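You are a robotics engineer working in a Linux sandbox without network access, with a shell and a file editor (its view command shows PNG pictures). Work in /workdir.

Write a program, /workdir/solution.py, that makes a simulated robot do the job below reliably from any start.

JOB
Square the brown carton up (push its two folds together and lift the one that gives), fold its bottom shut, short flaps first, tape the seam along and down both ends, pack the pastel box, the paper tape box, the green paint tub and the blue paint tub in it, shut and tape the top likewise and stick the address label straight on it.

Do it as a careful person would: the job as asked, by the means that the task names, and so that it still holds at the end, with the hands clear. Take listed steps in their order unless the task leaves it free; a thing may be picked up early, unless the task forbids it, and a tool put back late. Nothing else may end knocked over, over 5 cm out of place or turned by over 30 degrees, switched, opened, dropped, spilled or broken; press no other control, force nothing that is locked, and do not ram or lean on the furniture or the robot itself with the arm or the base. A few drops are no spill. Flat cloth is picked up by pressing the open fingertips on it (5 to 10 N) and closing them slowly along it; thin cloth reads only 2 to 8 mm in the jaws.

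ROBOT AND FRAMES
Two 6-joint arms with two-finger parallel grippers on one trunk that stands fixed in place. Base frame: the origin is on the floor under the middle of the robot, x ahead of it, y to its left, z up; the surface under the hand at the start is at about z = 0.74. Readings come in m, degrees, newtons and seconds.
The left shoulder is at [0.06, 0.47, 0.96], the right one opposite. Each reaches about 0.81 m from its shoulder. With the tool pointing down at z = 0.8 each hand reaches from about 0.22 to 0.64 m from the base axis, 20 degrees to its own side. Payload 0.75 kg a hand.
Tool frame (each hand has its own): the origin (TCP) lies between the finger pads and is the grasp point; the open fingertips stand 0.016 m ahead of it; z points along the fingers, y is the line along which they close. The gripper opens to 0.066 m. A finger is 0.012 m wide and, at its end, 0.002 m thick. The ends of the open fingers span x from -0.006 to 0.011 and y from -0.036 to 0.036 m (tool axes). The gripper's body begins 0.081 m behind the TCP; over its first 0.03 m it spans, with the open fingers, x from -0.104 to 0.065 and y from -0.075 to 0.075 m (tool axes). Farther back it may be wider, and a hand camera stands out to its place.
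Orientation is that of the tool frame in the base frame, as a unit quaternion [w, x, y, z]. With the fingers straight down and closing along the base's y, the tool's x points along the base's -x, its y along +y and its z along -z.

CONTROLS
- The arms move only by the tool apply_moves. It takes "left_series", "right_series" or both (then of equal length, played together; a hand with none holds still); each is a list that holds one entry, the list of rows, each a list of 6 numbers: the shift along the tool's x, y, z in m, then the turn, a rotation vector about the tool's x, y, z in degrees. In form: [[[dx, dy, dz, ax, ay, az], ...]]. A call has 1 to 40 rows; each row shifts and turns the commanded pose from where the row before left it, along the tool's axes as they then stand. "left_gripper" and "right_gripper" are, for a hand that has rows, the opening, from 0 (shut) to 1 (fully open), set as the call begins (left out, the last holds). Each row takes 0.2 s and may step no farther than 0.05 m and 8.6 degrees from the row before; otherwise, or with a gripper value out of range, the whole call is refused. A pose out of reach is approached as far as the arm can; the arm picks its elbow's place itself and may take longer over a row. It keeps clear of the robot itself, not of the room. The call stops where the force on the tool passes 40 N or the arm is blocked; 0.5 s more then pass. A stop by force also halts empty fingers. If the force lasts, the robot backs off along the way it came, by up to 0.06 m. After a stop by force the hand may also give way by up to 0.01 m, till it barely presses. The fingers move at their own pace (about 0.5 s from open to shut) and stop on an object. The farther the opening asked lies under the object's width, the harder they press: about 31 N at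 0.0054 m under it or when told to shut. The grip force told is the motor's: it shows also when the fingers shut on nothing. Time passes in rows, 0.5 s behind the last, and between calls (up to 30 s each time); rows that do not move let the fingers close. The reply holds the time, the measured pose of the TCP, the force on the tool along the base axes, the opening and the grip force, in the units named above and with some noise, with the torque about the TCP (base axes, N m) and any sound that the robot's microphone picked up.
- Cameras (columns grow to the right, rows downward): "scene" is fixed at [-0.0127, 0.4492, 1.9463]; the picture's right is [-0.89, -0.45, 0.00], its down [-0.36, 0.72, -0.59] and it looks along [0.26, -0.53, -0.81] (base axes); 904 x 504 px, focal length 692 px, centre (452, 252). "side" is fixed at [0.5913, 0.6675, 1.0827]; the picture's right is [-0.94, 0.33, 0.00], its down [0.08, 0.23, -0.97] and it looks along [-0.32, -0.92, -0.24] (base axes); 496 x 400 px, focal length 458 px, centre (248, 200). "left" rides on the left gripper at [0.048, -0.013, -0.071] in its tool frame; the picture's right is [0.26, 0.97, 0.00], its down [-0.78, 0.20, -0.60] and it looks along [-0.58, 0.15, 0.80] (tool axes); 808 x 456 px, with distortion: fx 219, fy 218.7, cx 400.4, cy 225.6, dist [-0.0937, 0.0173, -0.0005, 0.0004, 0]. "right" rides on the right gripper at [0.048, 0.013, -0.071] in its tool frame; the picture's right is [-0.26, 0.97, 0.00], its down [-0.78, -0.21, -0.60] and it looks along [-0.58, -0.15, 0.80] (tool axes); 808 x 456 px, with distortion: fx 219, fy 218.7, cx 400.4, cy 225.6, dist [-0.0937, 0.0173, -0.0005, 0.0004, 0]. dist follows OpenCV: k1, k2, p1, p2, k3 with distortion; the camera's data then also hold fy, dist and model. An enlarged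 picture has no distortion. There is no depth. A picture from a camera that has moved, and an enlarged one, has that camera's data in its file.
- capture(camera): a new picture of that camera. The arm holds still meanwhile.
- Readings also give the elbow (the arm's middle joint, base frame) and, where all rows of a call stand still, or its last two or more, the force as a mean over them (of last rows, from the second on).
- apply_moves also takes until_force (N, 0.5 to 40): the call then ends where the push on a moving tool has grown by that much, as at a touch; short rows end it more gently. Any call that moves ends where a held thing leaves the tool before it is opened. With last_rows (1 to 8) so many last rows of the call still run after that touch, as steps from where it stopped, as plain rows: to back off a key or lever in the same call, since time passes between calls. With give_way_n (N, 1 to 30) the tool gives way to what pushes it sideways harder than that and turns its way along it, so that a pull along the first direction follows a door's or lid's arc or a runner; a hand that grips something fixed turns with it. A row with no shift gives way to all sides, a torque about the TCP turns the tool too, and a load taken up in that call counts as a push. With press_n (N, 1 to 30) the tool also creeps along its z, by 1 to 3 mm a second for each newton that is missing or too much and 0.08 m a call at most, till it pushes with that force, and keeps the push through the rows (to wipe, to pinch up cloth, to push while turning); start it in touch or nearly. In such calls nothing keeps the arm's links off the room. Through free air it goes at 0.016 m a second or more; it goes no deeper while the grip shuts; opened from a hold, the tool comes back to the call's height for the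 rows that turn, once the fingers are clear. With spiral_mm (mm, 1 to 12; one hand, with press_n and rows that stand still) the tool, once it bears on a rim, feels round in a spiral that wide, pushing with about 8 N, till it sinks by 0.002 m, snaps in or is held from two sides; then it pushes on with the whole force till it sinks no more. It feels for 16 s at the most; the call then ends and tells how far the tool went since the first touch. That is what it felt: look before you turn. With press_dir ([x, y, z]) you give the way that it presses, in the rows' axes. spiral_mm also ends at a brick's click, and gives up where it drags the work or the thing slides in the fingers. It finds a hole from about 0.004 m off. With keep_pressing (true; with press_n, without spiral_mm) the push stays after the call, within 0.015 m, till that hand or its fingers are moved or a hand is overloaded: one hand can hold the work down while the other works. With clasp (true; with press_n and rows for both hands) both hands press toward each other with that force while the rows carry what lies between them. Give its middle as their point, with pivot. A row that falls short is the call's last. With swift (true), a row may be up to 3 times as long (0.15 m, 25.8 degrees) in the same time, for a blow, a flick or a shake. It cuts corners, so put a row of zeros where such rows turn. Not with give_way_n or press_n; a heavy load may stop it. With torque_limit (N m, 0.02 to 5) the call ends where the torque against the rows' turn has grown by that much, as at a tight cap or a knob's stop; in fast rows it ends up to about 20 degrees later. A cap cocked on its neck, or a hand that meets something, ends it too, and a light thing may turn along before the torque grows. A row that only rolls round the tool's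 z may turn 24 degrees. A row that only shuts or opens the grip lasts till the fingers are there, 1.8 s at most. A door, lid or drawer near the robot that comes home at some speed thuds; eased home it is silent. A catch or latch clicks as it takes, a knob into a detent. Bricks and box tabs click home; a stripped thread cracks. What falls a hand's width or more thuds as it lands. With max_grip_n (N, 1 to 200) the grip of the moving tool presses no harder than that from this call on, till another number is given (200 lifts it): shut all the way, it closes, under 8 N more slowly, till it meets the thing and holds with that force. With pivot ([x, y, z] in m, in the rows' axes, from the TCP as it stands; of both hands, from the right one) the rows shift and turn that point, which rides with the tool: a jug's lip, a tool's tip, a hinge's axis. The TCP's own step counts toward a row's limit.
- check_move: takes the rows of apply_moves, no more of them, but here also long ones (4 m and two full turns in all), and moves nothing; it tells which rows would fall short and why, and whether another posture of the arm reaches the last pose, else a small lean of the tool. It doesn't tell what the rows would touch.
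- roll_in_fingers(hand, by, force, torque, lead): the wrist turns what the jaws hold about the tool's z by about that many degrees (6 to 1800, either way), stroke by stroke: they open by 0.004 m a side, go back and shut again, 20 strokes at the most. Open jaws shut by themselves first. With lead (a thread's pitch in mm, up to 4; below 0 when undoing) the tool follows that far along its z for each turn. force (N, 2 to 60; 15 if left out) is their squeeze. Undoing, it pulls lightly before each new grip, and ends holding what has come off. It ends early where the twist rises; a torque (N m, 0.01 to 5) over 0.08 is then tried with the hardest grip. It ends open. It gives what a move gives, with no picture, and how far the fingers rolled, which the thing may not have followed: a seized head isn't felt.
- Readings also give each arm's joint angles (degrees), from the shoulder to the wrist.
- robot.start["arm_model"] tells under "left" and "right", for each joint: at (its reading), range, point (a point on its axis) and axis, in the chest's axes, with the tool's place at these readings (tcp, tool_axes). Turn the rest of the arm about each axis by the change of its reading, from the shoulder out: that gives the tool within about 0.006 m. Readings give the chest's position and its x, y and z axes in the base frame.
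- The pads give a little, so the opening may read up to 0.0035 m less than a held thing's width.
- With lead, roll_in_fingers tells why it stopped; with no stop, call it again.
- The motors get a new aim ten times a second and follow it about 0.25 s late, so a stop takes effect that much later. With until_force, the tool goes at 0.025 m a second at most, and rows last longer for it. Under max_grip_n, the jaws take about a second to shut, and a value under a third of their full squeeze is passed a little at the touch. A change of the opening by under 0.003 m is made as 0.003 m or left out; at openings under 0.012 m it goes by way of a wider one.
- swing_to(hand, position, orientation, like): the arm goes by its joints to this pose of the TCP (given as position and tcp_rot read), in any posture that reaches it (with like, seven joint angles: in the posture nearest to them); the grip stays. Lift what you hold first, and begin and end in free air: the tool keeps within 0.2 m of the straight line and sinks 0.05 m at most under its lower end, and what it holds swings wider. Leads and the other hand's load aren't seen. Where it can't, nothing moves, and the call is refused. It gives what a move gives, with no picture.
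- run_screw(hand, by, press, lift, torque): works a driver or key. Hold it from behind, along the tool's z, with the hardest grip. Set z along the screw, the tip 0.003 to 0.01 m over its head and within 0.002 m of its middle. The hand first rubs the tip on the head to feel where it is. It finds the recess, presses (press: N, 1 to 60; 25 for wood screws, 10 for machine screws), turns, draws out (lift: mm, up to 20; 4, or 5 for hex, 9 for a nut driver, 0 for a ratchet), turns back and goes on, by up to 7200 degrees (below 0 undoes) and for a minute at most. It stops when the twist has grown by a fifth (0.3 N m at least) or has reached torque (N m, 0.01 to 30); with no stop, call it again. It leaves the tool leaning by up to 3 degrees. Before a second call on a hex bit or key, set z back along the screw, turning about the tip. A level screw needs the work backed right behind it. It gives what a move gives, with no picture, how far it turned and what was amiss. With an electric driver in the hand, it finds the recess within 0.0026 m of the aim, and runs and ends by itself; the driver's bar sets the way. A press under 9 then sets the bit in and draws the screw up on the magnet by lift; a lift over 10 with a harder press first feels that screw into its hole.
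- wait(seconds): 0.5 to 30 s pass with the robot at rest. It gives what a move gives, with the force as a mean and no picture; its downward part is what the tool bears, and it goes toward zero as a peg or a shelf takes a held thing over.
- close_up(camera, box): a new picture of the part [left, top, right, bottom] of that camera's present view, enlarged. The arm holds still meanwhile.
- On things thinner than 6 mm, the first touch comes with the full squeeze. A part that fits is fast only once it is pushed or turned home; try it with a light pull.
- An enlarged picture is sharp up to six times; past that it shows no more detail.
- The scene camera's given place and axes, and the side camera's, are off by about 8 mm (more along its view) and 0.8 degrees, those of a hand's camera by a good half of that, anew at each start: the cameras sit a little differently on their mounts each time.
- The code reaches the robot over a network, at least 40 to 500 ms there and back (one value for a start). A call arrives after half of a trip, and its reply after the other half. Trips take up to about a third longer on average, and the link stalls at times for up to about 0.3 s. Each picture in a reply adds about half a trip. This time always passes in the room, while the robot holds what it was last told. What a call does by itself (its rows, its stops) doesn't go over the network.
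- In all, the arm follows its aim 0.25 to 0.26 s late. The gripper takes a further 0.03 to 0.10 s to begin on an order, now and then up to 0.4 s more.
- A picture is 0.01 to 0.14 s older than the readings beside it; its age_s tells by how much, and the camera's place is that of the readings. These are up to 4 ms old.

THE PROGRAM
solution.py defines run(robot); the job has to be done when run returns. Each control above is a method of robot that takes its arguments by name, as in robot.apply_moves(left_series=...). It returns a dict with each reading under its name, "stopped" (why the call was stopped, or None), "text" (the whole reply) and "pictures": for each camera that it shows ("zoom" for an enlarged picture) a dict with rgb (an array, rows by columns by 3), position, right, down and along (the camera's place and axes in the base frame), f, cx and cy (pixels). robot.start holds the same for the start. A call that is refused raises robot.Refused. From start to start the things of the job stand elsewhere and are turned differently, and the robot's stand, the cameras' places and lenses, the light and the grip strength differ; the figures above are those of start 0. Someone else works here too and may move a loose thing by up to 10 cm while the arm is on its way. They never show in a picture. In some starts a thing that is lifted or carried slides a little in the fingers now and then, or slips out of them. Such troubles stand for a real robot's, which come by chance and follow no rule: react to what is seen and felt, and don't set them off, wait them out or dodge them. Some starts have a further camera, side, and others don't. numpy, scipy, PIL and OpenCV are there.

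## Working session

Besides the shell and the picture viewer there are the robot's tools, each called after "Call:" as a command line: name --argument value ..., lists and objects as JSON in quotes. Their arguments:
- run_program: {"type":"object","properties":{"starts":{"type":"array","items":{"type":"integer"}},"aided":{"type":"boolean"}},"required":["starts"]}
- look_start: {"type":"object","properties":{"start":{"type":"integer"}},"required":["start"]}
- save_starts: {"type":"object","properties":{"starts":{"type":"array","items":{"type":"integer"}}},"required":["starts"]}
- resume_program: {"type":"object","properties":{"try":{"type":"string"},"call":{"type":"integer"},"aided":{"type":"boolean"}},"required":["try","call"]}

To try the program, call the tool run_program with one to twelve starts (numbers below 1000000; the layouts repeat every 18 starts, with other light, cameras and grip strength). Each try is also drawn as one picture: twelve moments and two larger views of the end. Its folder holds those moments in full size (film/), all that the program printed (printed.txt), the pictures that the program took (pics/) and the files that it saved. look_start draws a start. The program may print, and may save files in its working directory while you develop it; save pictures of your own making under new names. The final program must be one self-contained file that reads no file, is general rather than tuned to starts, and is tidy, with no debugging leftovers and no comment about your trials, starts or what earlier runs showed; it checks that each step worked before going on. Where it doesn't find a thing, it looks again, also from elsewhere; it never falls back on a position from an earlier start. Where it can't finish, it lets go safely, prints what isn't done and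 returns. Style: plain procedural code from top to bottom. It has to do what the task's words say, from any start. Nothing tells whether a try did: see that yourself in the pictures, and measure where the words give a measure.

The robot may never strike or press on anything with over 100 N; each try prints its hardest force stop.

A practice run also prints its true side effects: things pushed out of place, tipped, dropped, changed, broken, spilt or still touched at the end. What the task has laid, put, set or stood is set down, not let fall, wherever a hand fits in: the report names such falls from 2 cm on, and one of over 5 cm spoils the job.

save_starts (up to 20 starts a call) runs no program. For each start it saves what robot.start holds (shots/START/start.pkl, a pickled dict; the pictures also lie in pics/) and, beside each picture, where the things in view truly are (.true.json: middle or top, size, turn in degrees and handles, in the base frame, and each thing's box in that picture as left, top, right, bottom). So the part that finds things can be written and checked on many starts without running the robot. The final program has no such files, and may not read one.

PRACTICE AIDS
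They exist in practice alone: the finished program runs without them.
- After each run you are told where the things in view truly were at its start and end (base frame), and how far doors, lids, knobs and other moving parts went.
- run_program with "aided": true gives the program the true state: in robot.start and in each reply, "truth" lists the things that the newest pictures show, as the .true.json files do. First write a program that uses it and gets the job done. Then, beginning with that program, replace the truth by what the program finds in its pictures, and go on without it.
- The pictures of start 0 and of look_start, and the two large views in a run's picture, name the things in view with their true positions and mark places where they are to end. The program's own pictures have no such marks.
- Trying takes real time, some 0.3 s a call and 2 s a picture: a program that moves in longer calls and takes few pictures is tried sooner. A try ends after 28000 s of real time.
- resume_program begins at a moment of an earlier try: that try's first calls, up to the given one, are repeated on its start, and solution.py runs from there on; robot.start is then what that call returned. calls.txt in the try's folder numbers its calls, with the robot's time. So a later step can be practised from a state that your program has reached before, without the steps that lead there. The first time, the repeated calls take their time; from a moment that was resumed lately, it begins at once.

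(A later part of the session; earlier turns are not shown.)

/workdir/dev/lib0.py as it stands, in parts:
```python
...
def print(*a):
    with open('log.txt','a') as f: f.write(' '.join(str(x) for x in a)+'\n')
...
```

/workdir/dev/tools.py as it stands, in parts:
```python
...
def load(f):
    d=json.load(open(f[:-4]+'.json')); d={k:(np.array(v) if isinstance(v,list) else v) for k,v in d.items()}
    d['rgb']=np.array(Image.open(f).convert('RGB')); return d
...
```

```bash
cd /workdir; ls; ls dev runs; cat dev/lib0.py
```

```text
dev
pics
runs
shots
solution.py
start0
dev:
b.py
cal.py
calfit.py
camerr.py
e1.py
e2.py
e3.py
e4.py
e5.py
e6.py
e7.py
e8.py
kin.py
last.sh
lay.py
lib0.py
m.py
tools.py

runs:
002_start0
003_start0
004_start7
005_start7
006_start7
007_start7
008_start7
009_start7
010_start7
011_start7
012_start7
013_start7
014_start7
015_start7
016_start7
017_start7
018_start7
019_start7
020_start4
020_start7
021_start7
022_start7
import numpy as np, cv2, json, pickle
from scipy.spatial.transform import Rotation as Rot
HANDS=('left','right')
X,Y,Z=np.eye(3)
S={}
def V(*a): return np.array(a,float)
def rot(axis,deg): return Rot.from_rotvec(np.radians(deg)*np.asarray(axis,float)/np.linalg.norm(axis)).as_matrix()
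DOWN=np.array([[-1.,0,0],[0,1,0],[0,0,-1]])
def aim(yaw=0,pitch=0,roll=0):
    """yaw about base z, pitch raises fingers from straight down toward the yaw direction, roll about the fingers"""
    return rot(Z,yaw)@rot(Y,-pitch)@DOWN@rot(Z,roll)
LOG=[]
def print(*a):
    with open('log.txt','a') as f: f.write(' '.join(str(x) for x in a)+'\n')
def note(r):
    S['n']=S.get('n',0)+1
    for h in HANDS:
        if h+'_position' in r:
            w,x,y,z=r[h+'_tcp_rot']
            S['at',h]=(np.array(r[h+'_position']),Rot.from_quat([x,y,z,w]).as_matrix())
            S['f',h]=np.array(r.get(h+'_mean force',r[h+'_wrist_force']))
            S['gap',h]=r[h+'_finger_gap']; S['q',h]=r[h+'_joint angles']
    S['t']=r.get('time_s',S.get('t',0))
    if r.get('truth'): S['truth']={t['name']:t for t in r['truth']}
    return r
def begin(robot):
    S['robot']=robot
    if RESUME:
        import base64,zlib
        S.update(pickle.loads(zlib.decompress(base64.b64decode(RESUME)))); return
    note(robot.start); S['n']=0
    for c in ('scene','side'):
        if c in robot.start['pictures']: S['cam',c]={k:v for k,v in robot.start['pictures'][c].items() if k!='rgb'}
    for h in HANDS:
        if ('at',h) in S: S['cmd',h]=S['at',h]
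def call(name,**k):
    return note(getattr(S['robot'],name)(**k))
def ints(v): return ','.join('%d'%round(x) for x in v)
def show(tag='',hs=HANDS):
    for h in hs:
        if ('at',h) not in S: continue
        p,R=S['at',h]; c,C=S['cmd',h]
        print('%3d %s %s %s e %s F %s g %.1f q %s'%(S['n'],tag,h[0],ints(p*1000),ints((p-c)*1000),ints(S['f',h]),S['gap',h]*1000,ints(np.delete(S['q',h],2))))
def move(left=None,right=None,step=0.04,turn=8.0,grip={},hold=0,quiet=False,**opt):
    """left/right: lists of (p,R) waypoints of equal length (R None keeps)"""
    ways={h:(w if isinstance(w,list) else [w]) for h,w in (('left',left),('right',right)) if w is not None}
    cur={h:S['cmd',h] for h in ways}
    poses={h:[cur[h]] for h in ways}
    for i in range(max(len(w) for w in ways.values())):
        nxt={}
        n=1
        for h,w in ways.items():
            p,R=w[min(i,len(w)-1)]
            p=cur[h][0] if p is None else np.array(p,float); R=cur[h][1] if R is None else R
            v=Rot.from_matrix(cur[h][1].T@R).as_rotvec()
            nxt[h]=(p,R,v)
            n=max(n,int(np.ceil(np.linalg.norm(p-cur[h][0])/step-1e-6)),int(np.ceil(np.degrees(np.linalg.norm(v))/turn-1e-6)))
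        for h in ways:
            p,R,v=nxt[h]
            for k in range(1,n+1):
                poses[h].append((cur[h][0]+(p-cur[h][0])*k/n,cur[h][1]@Rot.from_rotvec(v*k/n).as_matrix()))
            cur[h]=(p,R)
    for h in ways: poses[h]+=[poses[h][-1]]*hold
    N=len(next(iter(poses.values())))-1
    for a in range(0,N,40):
        b=min(a+40,N); args=dict(opt)
        for h in ways:
            rows=[]
            for (p0,R0),(p1,R1) in zip(poses[h][a:b],poses[h][a+1:b+1]):
                rows.append([float(x) for x in np.r_[R0.T@(p1-p0),np.degrees(Rot.from_matrix(R0.T@R1).as_rotvec())]])
            args[h+'_series']=[rows]
            if h in grip: args[h+'_gripper']=float(np.clip(grip[h]/0.066,0,1))
        r=call('apply_moves',**args)
        for h in ways: S['cmd',h]=poses[h][b]
        extra=[l for l in r['text'].split('\n') if not any(s in l for s in ('time_s','_position','_tcp_rot','_wrist_','_gap','_gripper_force','_joint angles','_elbow','chest','joints allow','mean force','stops so far','stopped in row'))]
        if extra or r['stopped']: print('   >>',(r['stopped'] or '')[:90],[e[:200] for e in extra])
        short='out of reach' in r['text']
        if short: r['stopped']='short'
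        if r['stopped'] or 'press_n' in opt or 'give_way_n' in opt:
            if not quiet: show('stop',ways)
            if 'now the measured one' in r['text'] and len(ways)<2 and not short:
                o=[h for h in HANDS if h not in ways][0]
                if o+'_position' not in r: call('wait',seconds=0.5)
                S['cmd',o]=S['at',o]
            for h in ways: S['cmd',h]=S['at',h]
            if r['stopped']: return r
    if not quiet: show('',ways)
    return r
def go(h,p=None,R=None,grip=None,**k):
    return move(**{h:[(p,R)]},grip={} if grip is None else {h:grip},**k)
def way(h,pts,grip=None,**k):
    return move(**{h:pts},grip={} if grip is None else {h:grip},**k)
def snap(cam):
    return call('capture',camera=cam)['pictures'][cam]
def project(pic,P):
    d=np.atleast_2d(P)-pic['position']
    x=d@pic['right'];y=d@pic['down'];z=d@pic['along']
    x=x/z;y=y/z
    if 'dist' in pic:
        k1,k2,p1,p2,k3=pic['dist'];r2=x*x+y*y;s=1+k1*r2+k2*r2*r2+k3*r2**3
        x,y=x*s+2*p1*x*y+p2*(r2+2*x*x),y*s+p1*(r2+2*y*y)+2*p2*x*y
    return np.c_[pic['f']*x+pic['cx'],pic.get('fy',pic['f'])*y+pic['cy']]
def zoom(cam,P,size):
    """close-up of a fixed camera round a base point"""
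    c=S['cam',cam]; u,v=project(c,P)[0]; d=np.linalg.norm(np.array(P)-c['position']); s=c['f']*size/d/2
    H,W=int(c['cy']*2),int(c['cx']*2); sx=s*W/H
    box=[int(max(0,u-sx)),int(max(0,v-s)),int(min(W,u+sx)),int(min(H,v+s))]
    return call('close_up',camera=cam,box=box)['pictures']['zoom']
def truth(*keys):
    for n,t in S.get('truth',{}).items():
        if any(k in n for k in keys): print('      T',n,{k:v for k,v in t.items() if k not in('name','box','moves','shut_open','handles')})
np.set_printoptions(suppress=True,linewidth=200)
def hzoom(h,P,size):
    c=snap(h); u,v=project(c,P)[0]; d=np.linalg.norm(np.array(P)-c['position']); s=c['f']*size/d/2
    H,W=456,808; sx=s*W/H
    box=[int(max(0,u-sx)),int(max(0,v-s)),int(min(W,u+sx)),int(min(H,v+s))]
    return call('close_up',camera=h,box=box)['pictures']['zoom']
def settle(h,p,R=None,n=2,tol=0.002):
    """close the loop on the reading"""
    for _ in range(n):
        a,A=S['at',h]; c,C=S['cmd',h]
        if np.linalg.norm(a-p)<tol: break
        go(h,c+(p-a),C if R is None else R@A.T@C,hold=1)
def gun_R(dyaw,beta):
    """gun axes for pulling toward yaw dyaw with the handle beta above level"""
    d=rot(Z,dyaw)@X; b=np.radians(beta)
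    x=-d*np.cos(b)-Z*np.sin(b); y=-d*np.sin(b)+Z*np.cos(b)
    return np.c_[x,y,np.cross(x,y)]
LIM=np.array([[-175,175],[-104,70],[2,178],[-175,175],[-105,126],[-175,175]],float)
def shoulder(h): return V(0.06,0.47 if h=='left' else -0.47,0.96)
def fk(h,q):
    s=-1 if h=='left' else 1
    R=rot(Z,s*q[0]); p=shoulder(h); pts=[p]
    R=R@rot(Y,q[1]); p=p+R@V(0.06,0,0.3); pts.append(p)
    R=R@rot(Y,q[2]-90); p=p+R@V(0.3,0,0); pts.append(p)
    R=R@rot(X,s*q[3])@rot(Y,q[4])@rot(X,s*q[5]); p=p+R@V(0.2,0,0); pts.append(p)
    return p,R@np.array([[0,0,1],[0,1,0],[-1,0,0.]]),pts
def ik(h,p,R,near=None):
    s=-1 if h=='left' else 1
    w=p-0.2*R[:,2]-shoulder(h)
    q0=np.degrees(np.arctan2(w[1],w[0])); r=np.hypot(w[0],w[1]); d=np.hypot(r,w[2]); a=np.hypot(.06,.3); b=0.3
    if d>a+b-1e-4: return None
    el=np.degrees(np.arctan2(w[2],r))+np.degrees(np.arccos((a*a+d*d-b*b)/(2*a*d)))
    q1=np.degrees(np.arctan2(.3,.06))-el
    inner=np.degrees(np.arccos((a*a+b*b-d*d)/(2*a*b)))
    q2=(180-inner)-el-q1+90
    M=(rot(Z,q0)@rot(Y,q1+q2-90)).T@R@np.array([[0,0,1],[0,1,0],[-1,0,0.]]).T
    import warnings
    with warnings.catch_warnings():
        warnings.simplefilter('ignore'); e=Rot.from_matrix(M).as_euler('XYX',degrees=True)
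    wrap=lambda a:(a+180)%360-180
    c=[V(s*q0,q1,q2,s*e[0],e[1],s*e[2]),V(s*q0,q1,q2,wrap(s*e[0]+180),-e[1],wrap(s*e[2]+180))]
    ref=V(0,0,90,0,80,0) if near is None else near
    return min(c,key=lambda q:np.abs(q-ref)[3:].sum())
def okq(q): return q is not None and (q>=LIM[:,0]).all() and (q<=LIM[:,1]).all()

def joints(h):
    return ik(h,*S['cmd',h],near=np.delete(S['q',h],2))
def arc(h,p,R,near=None):
    q0=joints(h); q1=ik(h,p,R,q0 if near is None else near)
    if not okq(q1): print('BAD IK',h,p,q1)
    n=int(np.ceil(np.abs(q1-q0).max()/4))+1
    return [fk(h,q0+(q1-q0)*k/n)[:2] for k in range(1,n+1)]
def swing(h,p,R,near=None,**k):
    return way(h,arc(h,p,R,near),**k)
def gun_truth():
    t=S['truth'].get('blue tape gun')
    if t: print('      gun',t['centre'],'yaw',t['yaw'],'tilt',t['tilt'],t['foot_top_z'])
def look_R(h,eye,target):
    """tool pose whose camera stands at eye and looks at target, fingers below the line of sight"""
    d=target-eye; yaw=np.degrees(np.arctan2(d[1],d[0])); el=np.degrees(np.arctan2(np.hypot(d[0],d[1]),-d[2]))
    R=aim(yaw,el-10)
    return eye-R@V(.048,-.013 if h=='left' else .013,-.071),R
def pzoom(h,P,size):
    p,R=S['at',h]; s=1 if h=='right' else -1
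    c=dict(position=p+R@V(.048,.013*s,-.071),right=R@V(-.26*s,.97,0),down=R@V(-.78,-.21*s,-.6),along=R@V(-.58,-.15*s,.8),f=219.,cx=400.4,cy=225.6,dist=[-0.0937,0.0173,0,0,0])
    u,v=project(c,P)[0]; d=np.linalg.norm(np.array(P)-c['position']); s=c['f']*size/d/2; sx=s*808/456
    return call('close_up',camera=h,box=[int(max(0,u-sx)),int(max(0,v-s)),int(min(808,u+sx)),int(min(456,v+s))])['pictures']['zoom']

def mark(name):
    pickle.dump({k:v for k,v in S.items() if k!='robot'},open('ck_%s.pkl'%name,'wb')); print('MARK',name,S['n'])
def at_tip(P,R,tip): return (P-R@np.array(tip,float),R)
def carton_truth(tag=''):
    T=S['truth']; o=[]
    if 'brown carton' in T: t=T['brown carton']; o.append('front %s yaw %d tilt %s'%(t['centre'],t['yaw'],t['tilt']))
    if 'brown carton inside' in T: t=T['brown carton inside']; o.append('in %s'%(t['top'],))
    for n,t in sorted(T.items()):
        if 'now' in t and 'carton' in n and abs(t['now'])>0.5 and 'back wall' not in n: o.append('%s %.1f'%(''.join(w[0] if w!='bottom' else 'B' for w in n.split()[2:]).replace('Bf','B').replace('tf','T'),t['now']))
    print('      C',tag,' | '.join(o))
def see(tag='',cams=('scene',)):
    T={}
    for c in cams:
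        snap(c); T.update(S['truth'])
    S['truth']=T; carton_truth(tag)
def cs(a): return np.cos(np.radians(a)),np.sin(np.radians(a))
def azim(h,P): return np.degrees(np.arctan2(P[1]-shoulder(h)[1],P[0]-0.06))
def front():
    t=S['truth']['brown carton']; return V(t['centre'][0],t['centre'][1],0.74),t['yaw']
def now(n): return S['truth'].get('brown carton '+n,{}).get('now')
def up(h,dz,**k): return go(h,S['cmd',h][0]+dz*Z,quiet=True,**k)

def jump(h,p,R,near=None):
    q=ik(h,p,R,joints(h) if near is None else near); x,y,z,w=Rot.from_matrix(R).as_quat()
    t0=S.get('t',0)
    r=call('swing_to',hand=h,position=[float(a) for a in p],orientation=[float(w),float(x),float(y),float(z)],like=[float(a) for a in np.insert(q,2,0)])
    S['cmd',h]=(np.array(p,float),R)
    if r['stopped']: print('   >> jump',r['stopped'])
    return r
def touch(h,d,far=0.03,force=5,step=0.002,**k):
    p=S['cmd',h][0]
    r=go(h,p+far*np.asarray(d,float),step=step,until_force=force,quiet=True,**k)
    show('touch '+str(r['stopped'])[:14],[h]); return r
```

View /workdir/start0/pics/000_scene.png

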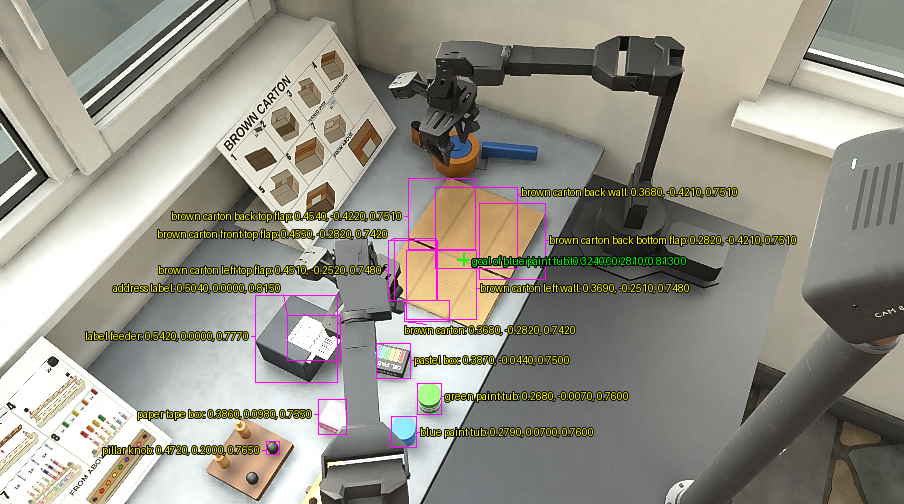

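```bash
cd /workdir; cat dev/e7.py; echo ------; cat dev/e8.py; echo ------; cat dev/b.py dev/last.sh dev/m.py dev/tools.py; echo -----; cat dev/e6.py; echo ----; cat dev/e2.py
```

```text
def run(robot):
    begin(robot)
    c,yaw=front(); u=rot(Z,yaw)@X; v=np.cross(Z,u); c=c-0.015*v
    Lf=c-0.101*u; Rf=c+0.241*u; T=(0.002,0,0.015); P=Lf-0.004*u
    go('right',grip=0,max_grip_n=200,quiet=True); go('left',grip=0,max_grip_n=200,quiet=True)
    RL=aim(yaw,42,-65); RR=aim(yaw+180,12,90)
    jump('left',*at_tip(P-0.006*u+0.06*Z,RL,T)); go('left',*at_tip(P-0.006*u+0.01*Z,RL,T),step=0.01)
    r=touch('left',-Z); print(r['text'][-300:])
    jump('right',*at_tip(Rf+0.02*u+0.06*Z,RR,T)); go('right',*at_tip(Rf+0.02*u+0.01*Z,RR,T),step=0.01)
    touch('right',-Z)
    go('right',S['cmd','right'][0]+0.004*Z-0.02*u,step=0.005,hold=1)
    p=S['cmd','right'][0]
    way('right',[(p,None)]*10+[(p+0.03*Z,None)],step=0.005,press_n=22,press_dir=[float(a) for a in RR.T@-u]); carton_truth('opened')
    c,yaw=front(); u=rot(Z,yaw)@X; c=c-0.015*v
    def right(th,**k):
        co,si=cs(th); go('right',*at_tip(c+(0.103+0.14*co)*u+(0.14*si-0.004)*Z,RR,T),step=0.008,hold=1,**k); carton_truth('R %g'%th)
    for th in (30,45,60,75): right(th)
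    go('right',S['cmd','right'][0]+0.08*u,step=0.01,quiet=True); see('rest')
    mark('a')
    c,yaw=front(); u=rot(Z,yaw)@X; Lf=c-0.103*u
    RL=aim(yaw,68)
    way('left',[(S['cmd','left'][0]-0.02*u+0.08*Z,None)],quiet=True)
    jump('left',*at_tip(Lf-0.03*u+0.1*Z,RL,T))
    go('left',*at_tip(Lf-0.005*u+0.03*Z,RL,T),step=0.01,hold=1,grip=0.066)
    RR=aim(yaw+180,30,0)
    jump('right',*at_tip(c+0.21*u+0.11*Z,RR,T))
    for th in (90,100,108,116,124):
        co,si=cs(th)
        go('right',*at_tip(c+(0.104+0.115*co)*u+(0.115*si)*Z,RR,T),step=0.008,hold=1,grip=0.066); carton_truth('over %d'%th)
        go('right',*at_tip(c+0.18*u+0.11*Z,RR,T),step=0.01,quiet=True); carton_truth('rest')
        if now('left wall')>87: break
    call('wait',seconds=10); see('10s')
    mark('b')
------
def run(robot):
    begin(robot); T=(0.002,0,0.015)
    c,yaw=front(); u=rot(Z,yaw)@X; v=np.cross(Z,u); c=c-0.015*v-0.008*u; RR=aim(yaw+180,12,90)
    def at(th,r=0.14):
        co,si=cs(th); return at_tip(c+(0.104+r*co)*u+(r*si-0.008)*Z,RR,T)
    way('right',[at_tip(c+0.25*u+0.12*Z,RR,T),at_tip(c+0.25*u+0.04*Z,RR,T)],quiet=True)
    way('right',[at(t) for t in (30,45,60,76)],step=0.008,quiet=True); carton_truth('up')
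    call('wait',seconds=15); carton_truth('held')
    for t in (65,55,45,35,25,10):
        way('right',[at(t,0.13)],step=0.004,quiet=True); print(t,now('left wall'))
    call('wait',seconds=15); carton_truth('rest')
    way('right',[at(t,0.13) for t in (30,45,60,76)],step=0.008,quiet=True); carton_truth('up')
    Lf=c-0.103*u; RL=aim(yaw,68)
    way('left',[(S['cmd','left'][0]-0.03*u+0.05*Z,None)],quiet=True,grip=0.066); carton_truth('no fence')
    swing('left',*at_tip(Lf-0.03*u+0.06*Z,RL,T),quiet=True)
    go('left',*at_tip(Lf-0.002*u+0.035*Z,RL,T),step=0.006,hold=1); carton_truth('fence')
    mark('a')
    RR=aim(yaw+180,45,90)
    for th in (90,105,120,135):
        way('right',[at(t,0.125) for t in np.linspace(70,th,4)],step=0.008,quiet=True); carton_truth('over %d'%th)
        call('wait',seconds=3)
        way('right',[at(t,0.125) for t in np.linspace(th,30,6)],step=0.005,quiet=True); carton_truth('rest')
        if now('left wall')>85: break
    call('wait',seconds=10); see('10s')
    mark('b')
------
#!/usr/bin/env python3
"""b.py exp [run ck]: builds solution.py"""
import sys,pickle,base64,zlib,glob
res=None
if len(sys.argv)>2:
    run=glob.glob('/workdir/runs/%s_*'%sys.argv[2].zfill(3))[0]
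    raw=open(run+'/ck_%s.pkl'%sys.argv[3],'rb').read(); res=base64.b64encode(zlib.compress(raw)).decode()
    print('resume try',run.split('/')[-1],'call',pickle.loads(raw)['n'])
src='RESUME=%r\n'%res+open('/workdir/dev/lib0.py').read()+open('/workdir/dev/%s.py'%sys.argv[1]).read()
compile(src,'s','exec')
open('/workdir/solution.py','w').write(src)
#!/bin/bash
ls -d /workdir/runs/* | sort -V | tail -${1:-1} | head -1
#!/usr/bin/env python3
"""m.py out cols scale file... : montage"""
import sys
from PIL import Image, ImageDraw
out,cols,sc=sys.argv[1],int(sys.argv[2]),float(sys.argv[3])
fs=sys.argv[4:]
ims=[]
for f in fs:
    crop=None
    if '@' in f:
        f,c=f.split('@'); crop=[int(v) for v in c.split(',')]
    im=Image.open(f).convert('RGB')
    if crop: im=im.crop(crop)
    im=im.resize((int(im.width*sc),int(im.height*sc)),Image.LANCZOS)
    d=ImageDraw.Draw(im); t=f.split('/')[-1][:-4]; d.rectangle([0,0,6*len(t)+4,11],fill='black'); d.text((2,0),t,fill='yellow')
    ims.append(im)
w=max(i.width for i in ims);h=max(i.height for i in ims)
rows=(len(ims)+cols-1)//cols
M=Image.new('RGB',(w*cols,h*rows))
for k,i in enumerate(ims): M.paste(i,((k%cols)*w,(k//cols)*h))
M.save(out); print(M.size)
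import sys; sys.path.insert(0,'/workdir/dev')
from kin import *
from PIL import Image
def load(f):
    d=json.load(open(f[:-4]+'.json')); d={k:(np.array(v) if isinstance(v,list) else v) for k,v in d.items()}
    d['rgb']=np.array(Image.open(f).convert('RGB')); return d
def rectify(pic,o,ax,ay,w,h,res=0.0005,grid=0.01):
    """image centred at o, ax to the right, ay up"""
    W,H=int(w/res),int(h/res)
    u,v=np.meshgrid((np.arange(W)-W/2)*res,-(np.arange(H)-H/2)*res)
    P=o+u.reshape(-1,1)*ax+v.reshape(-1,1)*ay
    m=project(pic,P).reshape(H,W,2).astype(np.float32)
    im=cv2.remap(pic['rgb'],m[...,0],m[...,1],cv2.INTER_CUBIC)
    if grid:
        for k in range(-60,61):
            x=int(W/2+k*grid/res); y=int(H/2-k*grid/res)
            L=10 if k%5==0 else 4
            cv2.line(im,(x,0),(x,L),(255,0,0),1); cv2.line(im,(0,y),(L,y),(255,0,0),1)
            if k%5==0:
                ov=im.copy(); cv2.line(ov,(x,0),(x,H),(255,0,0),1); cv2.line(ov,(0,y),(W,y),(255,0,0),1); im=cv2.addWeighted(ov,.35,im,.65,0)
                cv2.putText(im,str(int(k*grid*1000)),(x+2,20),0,.35,(255,0,0)); cv2.putText(im,str(int(k*grid*1000)),(12,y-2),0,.35,(255,0,0))
    return im
-----
def pick(h,P,R,Q,RQ):
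    swing(h,P+0.14*Z,R,grip=0.066,quiet=True); go(h,P+0.03*Z,quiet=True); go(h,P-0.006*Z,step=0.01,hold=1)
    go(h,grip=0,hold=6,max_grip_n=12); up(h,0.2)
    swing(h,Q+0.05*Z,RQ,quiet=True); go(h,Q-0.008*Z,step=0.01,hold=1); go(h,grip=0.066,hold=3,quiet=True); up(h,0.12)
def run(robot):
    begin(robot)
    pick('left',V(0.305,0.077,0.761),aim(-4),V(0.06,0.2,0.854),aim(-90))
    pick('left',V(0.429,0.042,0.768),aim(-49,15),V(0.06,0.11,0.861),aim(-90,15))
    swing('left',V(0.3,0.3,1.0),aim(-30,10),quiet=True)
    see('parked'); truth('pastel','blue paint')
    yaw=-66.4; u=rot(Z,yaw)@X; c=V(0.351,-0.136,0.74)
    R0=aim(yaw+90); P=c+0.09*u
    swing('right',P+0.1*Z,R0,grip=0.066,quiet=True); go('right',P+0.04*Z,quiet=True); go('right',P+0.012*Z,step=0.008,hold=1); carton_truth('pressed')
    go('right',V(0.32,-0.13-0.09,0.752),aim(0),step=0.008,turn=2,hold=2); carton_truth('dragged')
    up('right',0.1); see('free')
    mark('a')
    c,yaw=front(); u=rot(Z,yaw)@X; v=np.cross(Z,u); c=c-0.015*v
    Lf=c-0.101*u; Rf=c+0.241*u; T=(0.002,0,0.015); P=Lf-0.008*u
    RR=aim(yaw+180,5,90)
    swing('right',*at_tip(Rf+0.02*u+0.10*Z,RR,T),grip=0,quiet=True,max_grip_n=200)
    go('right',*at_tip(Rf+0.015*u+0.02*Z,RR,T),step=0.02,quiet=True)
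    for lam,ro in ((40,-90),(40,-80),(40,-70),(40,-60),(34,-70),(34,-55)):
        RL=aim(yaw,lam,ro)
        swing('left',*at_tip(P+0.04*Z,RL,T),grip=0,quiet=True,max_grip_n=200)
        go('left',*at_tip(P-0.008*Z,RL,T),step=0.008,hold=1)
        for rl,d in ((5,0.03),(12,0.03),(5,0.022),(5,0.014)):
            RR=aim(yaw+180,rl,90)
            def right(th,d,dz=0,**k):
                co,si=cs(th); Q=c+(0.092+0.14*co)*u+0.14*si*Z; e=Q-Lf; e/=np.linalg.norm(e)
                return at_tip(Q-d*e+dz*Z,RR,T)
            way('right',[right(0,-0.018,0.005),right(0,-0.018,-0.004),right(0,d,-0.004),right(10,d)],step=0.007,hold=1,quiet=True)
            t=S['truth']; print('lam',lam,ro,'rl',rl,d,'F',ints(S['f','right']),'lw',now('left wall'),'tilt',t['brown carton']['tilt'],'yaw',t['brown carton']['yaw'])
            way('right',[right(0,d/2),right(0,-0.018,0.005)],step=0.008,quiet=True)
        go('left',*at_tip(P+0.04*Z,RL,T),quiet=True)
----
GAM=36
ROLLER=V(0.1415,-0.051,0.0); GRIP=V(-0.055,-0.015,0.0)
def tool_for(roller,G):
    return roller+G@(GRIP-ROLLER), G@aim(0,GAM)
def run(robot):
    begin(robot)
    go('left',V(0.3,0.35,1.0),aim(0,0))
    G=rot(Z,4); c=V(.437,-.494,.769)
    p,R=c+G@GRIP-0.004*Z,G@aim(0,10)
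    go('right',p-0.10*R[:,2]+0.03*Z,R,grip=0.05)
    go('right',p-0.04*R[:,2],step=0.02); settle('right',p-0.04*R[:,2])
    go('right',p,step=0.02); settle('right',p)
    go('right',grip=0,hold=4)
    go('right',p+0.2*Z,G@aim(0,0),step=0.02); zoom('scene',p+0.15*Z,0.25); gun_truth()
    d=rot(Z,114)@X
    p2,R2=tool_for(V(0.44,-0.31,0.83),gun_R(114,45))
    swing('right',p2,R2); zoom('scene',V(0.4,-0.3,0.85),0.25); gun_truth()
    p2,R2=tool_for(V(0.44,-0.31,0.775),gun_R(114,45))
    go('right',p2,R2,step=0.02); 
    swing('left',*look_R('left',V(0.50,0.05,0.90),V(0.42,-0.28,0.76)))
    mark('a')
    P=V(0.42,-0.28,0.78)
    pzoom('left',P,0.16); gun_truth()
    for k in range(1,5):
        go('right',p2-0.01*k*Z,step=0.005,hold=2); pzoom('left',P,0.16); gun_truth()
    for k in range(1,4):
        go('right',p2-0.04*Z+0.03*k*d,step=0.008,hold=2); pzoom('left',P,0.16); gun_truth(); truth('carton inside')
    go('right',p2+0.02*Z+0.09*d,step=0.01); pzoom('left',P,0.2); gun_truth()
    go('right',p2+0.08*Z+0.09*d,step=0.01); zoom('scene',V(0.42,-0.28,0.80),0.25); gun_truth()
```

```bash
cd /workdir; ls shots/7 shots/7/pics; python3 -c "
import json
t=json.load(open('shots/7/pics/000_scene.true.json'))
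for x in (t if isinstance(t,list) else t.get('things',t)): print(x)
"; ls runs/022_start7 runs/022_start7/film; cat runs/022_start7/log.txt | tail -60
```

```text
shots/7:
pics
start.pkl

shots/7/pics:
000_left.json
000_left.png
000_left.true.json
000_right.json
000_right.png
000_right.true.json
000_scene.json
000_scene.png
000_scene.true.json
000_side.json
000_side.png
000_side.true.json
{'name': 'brown carton', 'centre': [0.351, -0.136, 0.742], 'size': [0.2, 0.101, 0.004], 'yaw': -66.0, 'tilt': 0, 'foot_top_z': [0.74, 0.743], 'box': [405, 260, 503, 332]}
{'name': 'pastel box', 'centre': [0.305, 0.077, 0.75], 'size': [0.09, 0.052, 0.02], 'yaw': -4.0, 'tilt': 0, 'foot_top_z': [0.74, 0.76], 'box': [340, 339, 415, 411]}
{'name': 'brown carton inside', 'top': [0.311, -0.154, 0.813], 'size': [0.188, 0.128], 'yaw': -66.0}
{'name': 'paper tape box', 'centre': [0.4, 0.196, 0.755], 'size': [0.085, 0.048, 0.03], 'yaw': -26.0, 'tilt': 0, 'foot_top_z': [0.74, 0.77], 'box': [232, 349, 284, 425]}
{'name': 'green paint tub', 'centre': [0.51, -0.047, 0.76], 'size': [0.044, 0.044, 0.041], 'yaw': -75.0, 'tilt': 0, 'foot_top_z': [0.74, 0.781], 'box': [330, 227, 361, 264]}
{'name': 'blue paint tub', 'centre': [0.429, 0.042, 0.76], 'size': [0.044, 0.044, 0.041], 'yaw': 22.0, 'tilt': 0, 'foot_top_z': [0.74, 0.781], 'box': [318, 284, 352, 325]}
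{'name': 'address label', 'centre': [0.535, 0.093, 0.815], 'size': [0.06, 0.09, 0.0], 'yaw': -66.0, 'tilt': 0, 'foot_top_z': [0.814, 0.816], 'box': [237, 239, 292, 283]}
{'name': 'brown carton back wall', 'centre': [0.407, -0.264, 0.751], 'moves': 'turns', 'axis': [-0.92, -0.4, 0.0], 'pivot': [0.447, -0.356, 0.749], 'now': 178.0, 'shut_open': [90.0, 0.0], 'box': [439, 169, 537, 260]}
{'name': 'brown carton back top flap', 'centre': [0.486, -0.23, 0.751], 'handles': [[0.511, -0.219, 0.751]], 'moves': 'turns', 'axis': [-0.4, 0.92, 0.0], 'pivot': [0.454, -0.244, 0.751], 'now': 0.0, 'shut_open': [90.0, 0.0], 'box': [398, 163, 479, 244]}
{'name': 'brown carton back bottom flap', 'centre': [0.328, -0.299, 0.751], 'handles': [[0.316, -0.339, 0.751]], 'moves': 'turns', 'axis': [0.4, -0.92, 0.0], 'pivot': [0.361, -0.285, 0.751], 'now': 0.0, 'shut_open': [90.0, 0.0], 'box': [503, 182, 577, 270]}
{'name': 'brown carton front top flap', 'centre': [0.431, -0.102, 0.742], 'handles': [[0.456, -0.091, 0.742]], 'moves': 'turns', 'axis': [0.4, -0.92, 0.0], 'pivot': [0.398, -0.116, 0.742], 'now': 0.0, 'shut_open': [90.0, 0.0], 'box': [361, 235, 439, 312]}
{'name': 'brown carton left wall', 'centre': [0.339, -0.108, 0.748], 'moves': 'turns', 'axis': [-0.92, -0.4, 0.0], 'pivot': [0.367, -0.173, 0.749], 'now': 2.0, 'shut_open': [90.0, 0.0], 'box': [407, 245, 500, 330]}
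{'name': 'brown carton front bottom flap', 'centre': [0.272, -0.17, 0.742], 'handles': [[0.234, -0.152, 0.742]], 'moves': 'turns', 'axis': [-0.4, 0.92, 0.0], 'pivot': [0.305, -0.156, 0.742], 'now': 0.0, 'shut_open': [90.0, 0.0], 'box': [474, 249, 557, 339]}
{'name': 'brown carton left top flap', 'centre': [0.415, -0.076, 0.748], 'handles': [[0.44, -0.065, 0.748]], 'moves': 'turns', 'axis': [-0.4, 0.92, -0.03], 'pivot': [0.382, -0.09, 0.748], 'now': 0.0, 'shut_open': [90.0, 0.0], 'box': [363, 236, 441, 311]}
{'name': 'blue tape gun', 'centre': [0.437, -0.494, 0.769], 'size': [0.307, 0.125, 0.058], 'yaw': 4.0, 'tilt': 0, 'foot_top_z': [0.74, 0.798], 'handles': [[0.345, -0.518, 0.769]], 'box': [506, 82, 646, 171]}
{'name': 'brown carton left bottom flap', 'centre': [0.264, -0.141, 0.748], 'handles': [[0.248, -0.173, 0.749]], 'moves': 'turns', 'axis': [0.4, -0.92, 0.03], 'pivot': [0.297, -0.127, 0.748], 'now': 0.0, 'shut_open': [90.0, 0.0], 'box': [471, 260, 545, 338]}
runs/022_start7:
calls.txt
ck_a.pkl
ck_b.pkl
film
film.png
log.txt
pics
printed.txt
solution.py

runs/022_start7/film:
00_51s.png
01_64s.png
02_69s.png
03_79s.png
04_100s.png
05_112s.png
06_127s.png
07_148s.png
08_172s.png
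09_193s.png
10_204s.png
11_204s.png
      C up front [0.319, -0.114, 0.747] yaw -89 tilt 1 | in [0.274, -0.113, 0.819] | fT 1.1 | lw 81.0
      C held front [0.319, -0.114, 0.748] yaw -89 tilt 2 | in [0.275, -0.113, 0.819] | fT 1.1 | lw 81.9
65 76.8
55 68.7
45 61.6
35 54.4
25 50.0
10 44.1
      C rest front [0.321, -0.114, 0.742] yaw -87 tilt 0 | in [0.276, -0.117, 0.814] | fT 1.1 | lw 43.7
      C up front [0.319, -0.113, 0.77] yaw -88 tilt 15 | in [0.271, -0.097, 0.838] | fT 1.1 | lw 69.5
      C no fence front [0.307, -0.106, 0.807] yaw -85 tilt 4 | in [0.263, -0.105, 0.879] | fT 1.1 | lw 77.3
 56  l 295,7,786 e -2,1,4 F -5,10,6 g 65.7 q 51,42,116,136,51,-164
      C fence front [0.315, -0.108, 0.801] yaw -90 tilt 8 | in [0.274, -0.099, 0.874] | fB -1.5 | fT 1.1 | lw 76.0
MARK a 56
      C over 90 front [0.321, -0.105, 0.811] yaw -85 tilt 27 | in [0.301, -0.079, 0.889] | fB -1.5 | fT 1.3 | lw 62.1
      C rest front [0.331, -0.102, 0.772] yaw -81 tilt 12 | in [0.303, -0.114, 0.85] | fB -1.5 | fT 1.5 | lw 38.9
      C over 105 front [0.351, -0.087, 0.812] yaw -77 tilt 31 | in [0.323, -0.057, 0.886] | bB 1.3 | fB -1.4 | fT 5.6 | lT -0.7 | lw 55.9 | rB 2.0
      C rest front [0.341, -0.081, 0.742] yaw -85 tilt 0 | in [0.297, -0.085, 0.814] | bB 1.2 | fB -0.7 | fT 1.3 | lT -0.7 | lw 38.7 | rB 1.0
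   >> stopped in row 24 (right hand): the force on the tool passed its limit at 40 N (the readin []
      C over 120 front [0.354, -0.073, 0.786] yaw -83 tilt 26 | in [0.306, -0.047, 0.85] | bB 0.9 | fT 1.2 | lB 2.2 | lT -0.7 | lw 41.8 | rB 1.5
   >> stopped in row 7 (right hand): the force on the tool passed its limit at 40 N (the reading []
      C rest front [0.358, -0.072, 0.779] yaw -82 tilt 22 | in [0.31, -0.051, 0.846] | bB 0.6 | fT 1.2 | lB 2.0 | lT -0.7 | lw 47.2 | rB 1.9
   >> stopped in row 24 (right hand): the force on the tool passed its limit at 40 N (the readin []
      C over 135 front [0.363, -0.068, 0.776] yaw -83 tilt 20 | in [0.314, -0.05, 0.843] | bB 1.1 | fB 0.6 | fT 1.2 | lB 1.9 | lT -0.7 | lw 50.0 | rB 1.2
   >> stopped in row 7 (right hand): the force on the tool passed its limit at 40 N (the reading []
      C rest front [0.367, -0.066, 0.774] yaw -82 tilt 18 | in [0.318, -0.05, 0.841] | bB 1.3 | fB 0.9 | fT 1.2 | lB 1.8 | lT -0.7 | lw 52.9 | rB 1.8
      C 10s front [0.367, -0.066, 0.774] yaw -83 tilt 18 | in [0.319, -0.051, 0.841] | bB 1.4 | fB 0.9 | fT 1.2 | lB 1.7 | lT -0.7 | lw 52.8 | rB 1.0
MARK b 70
```

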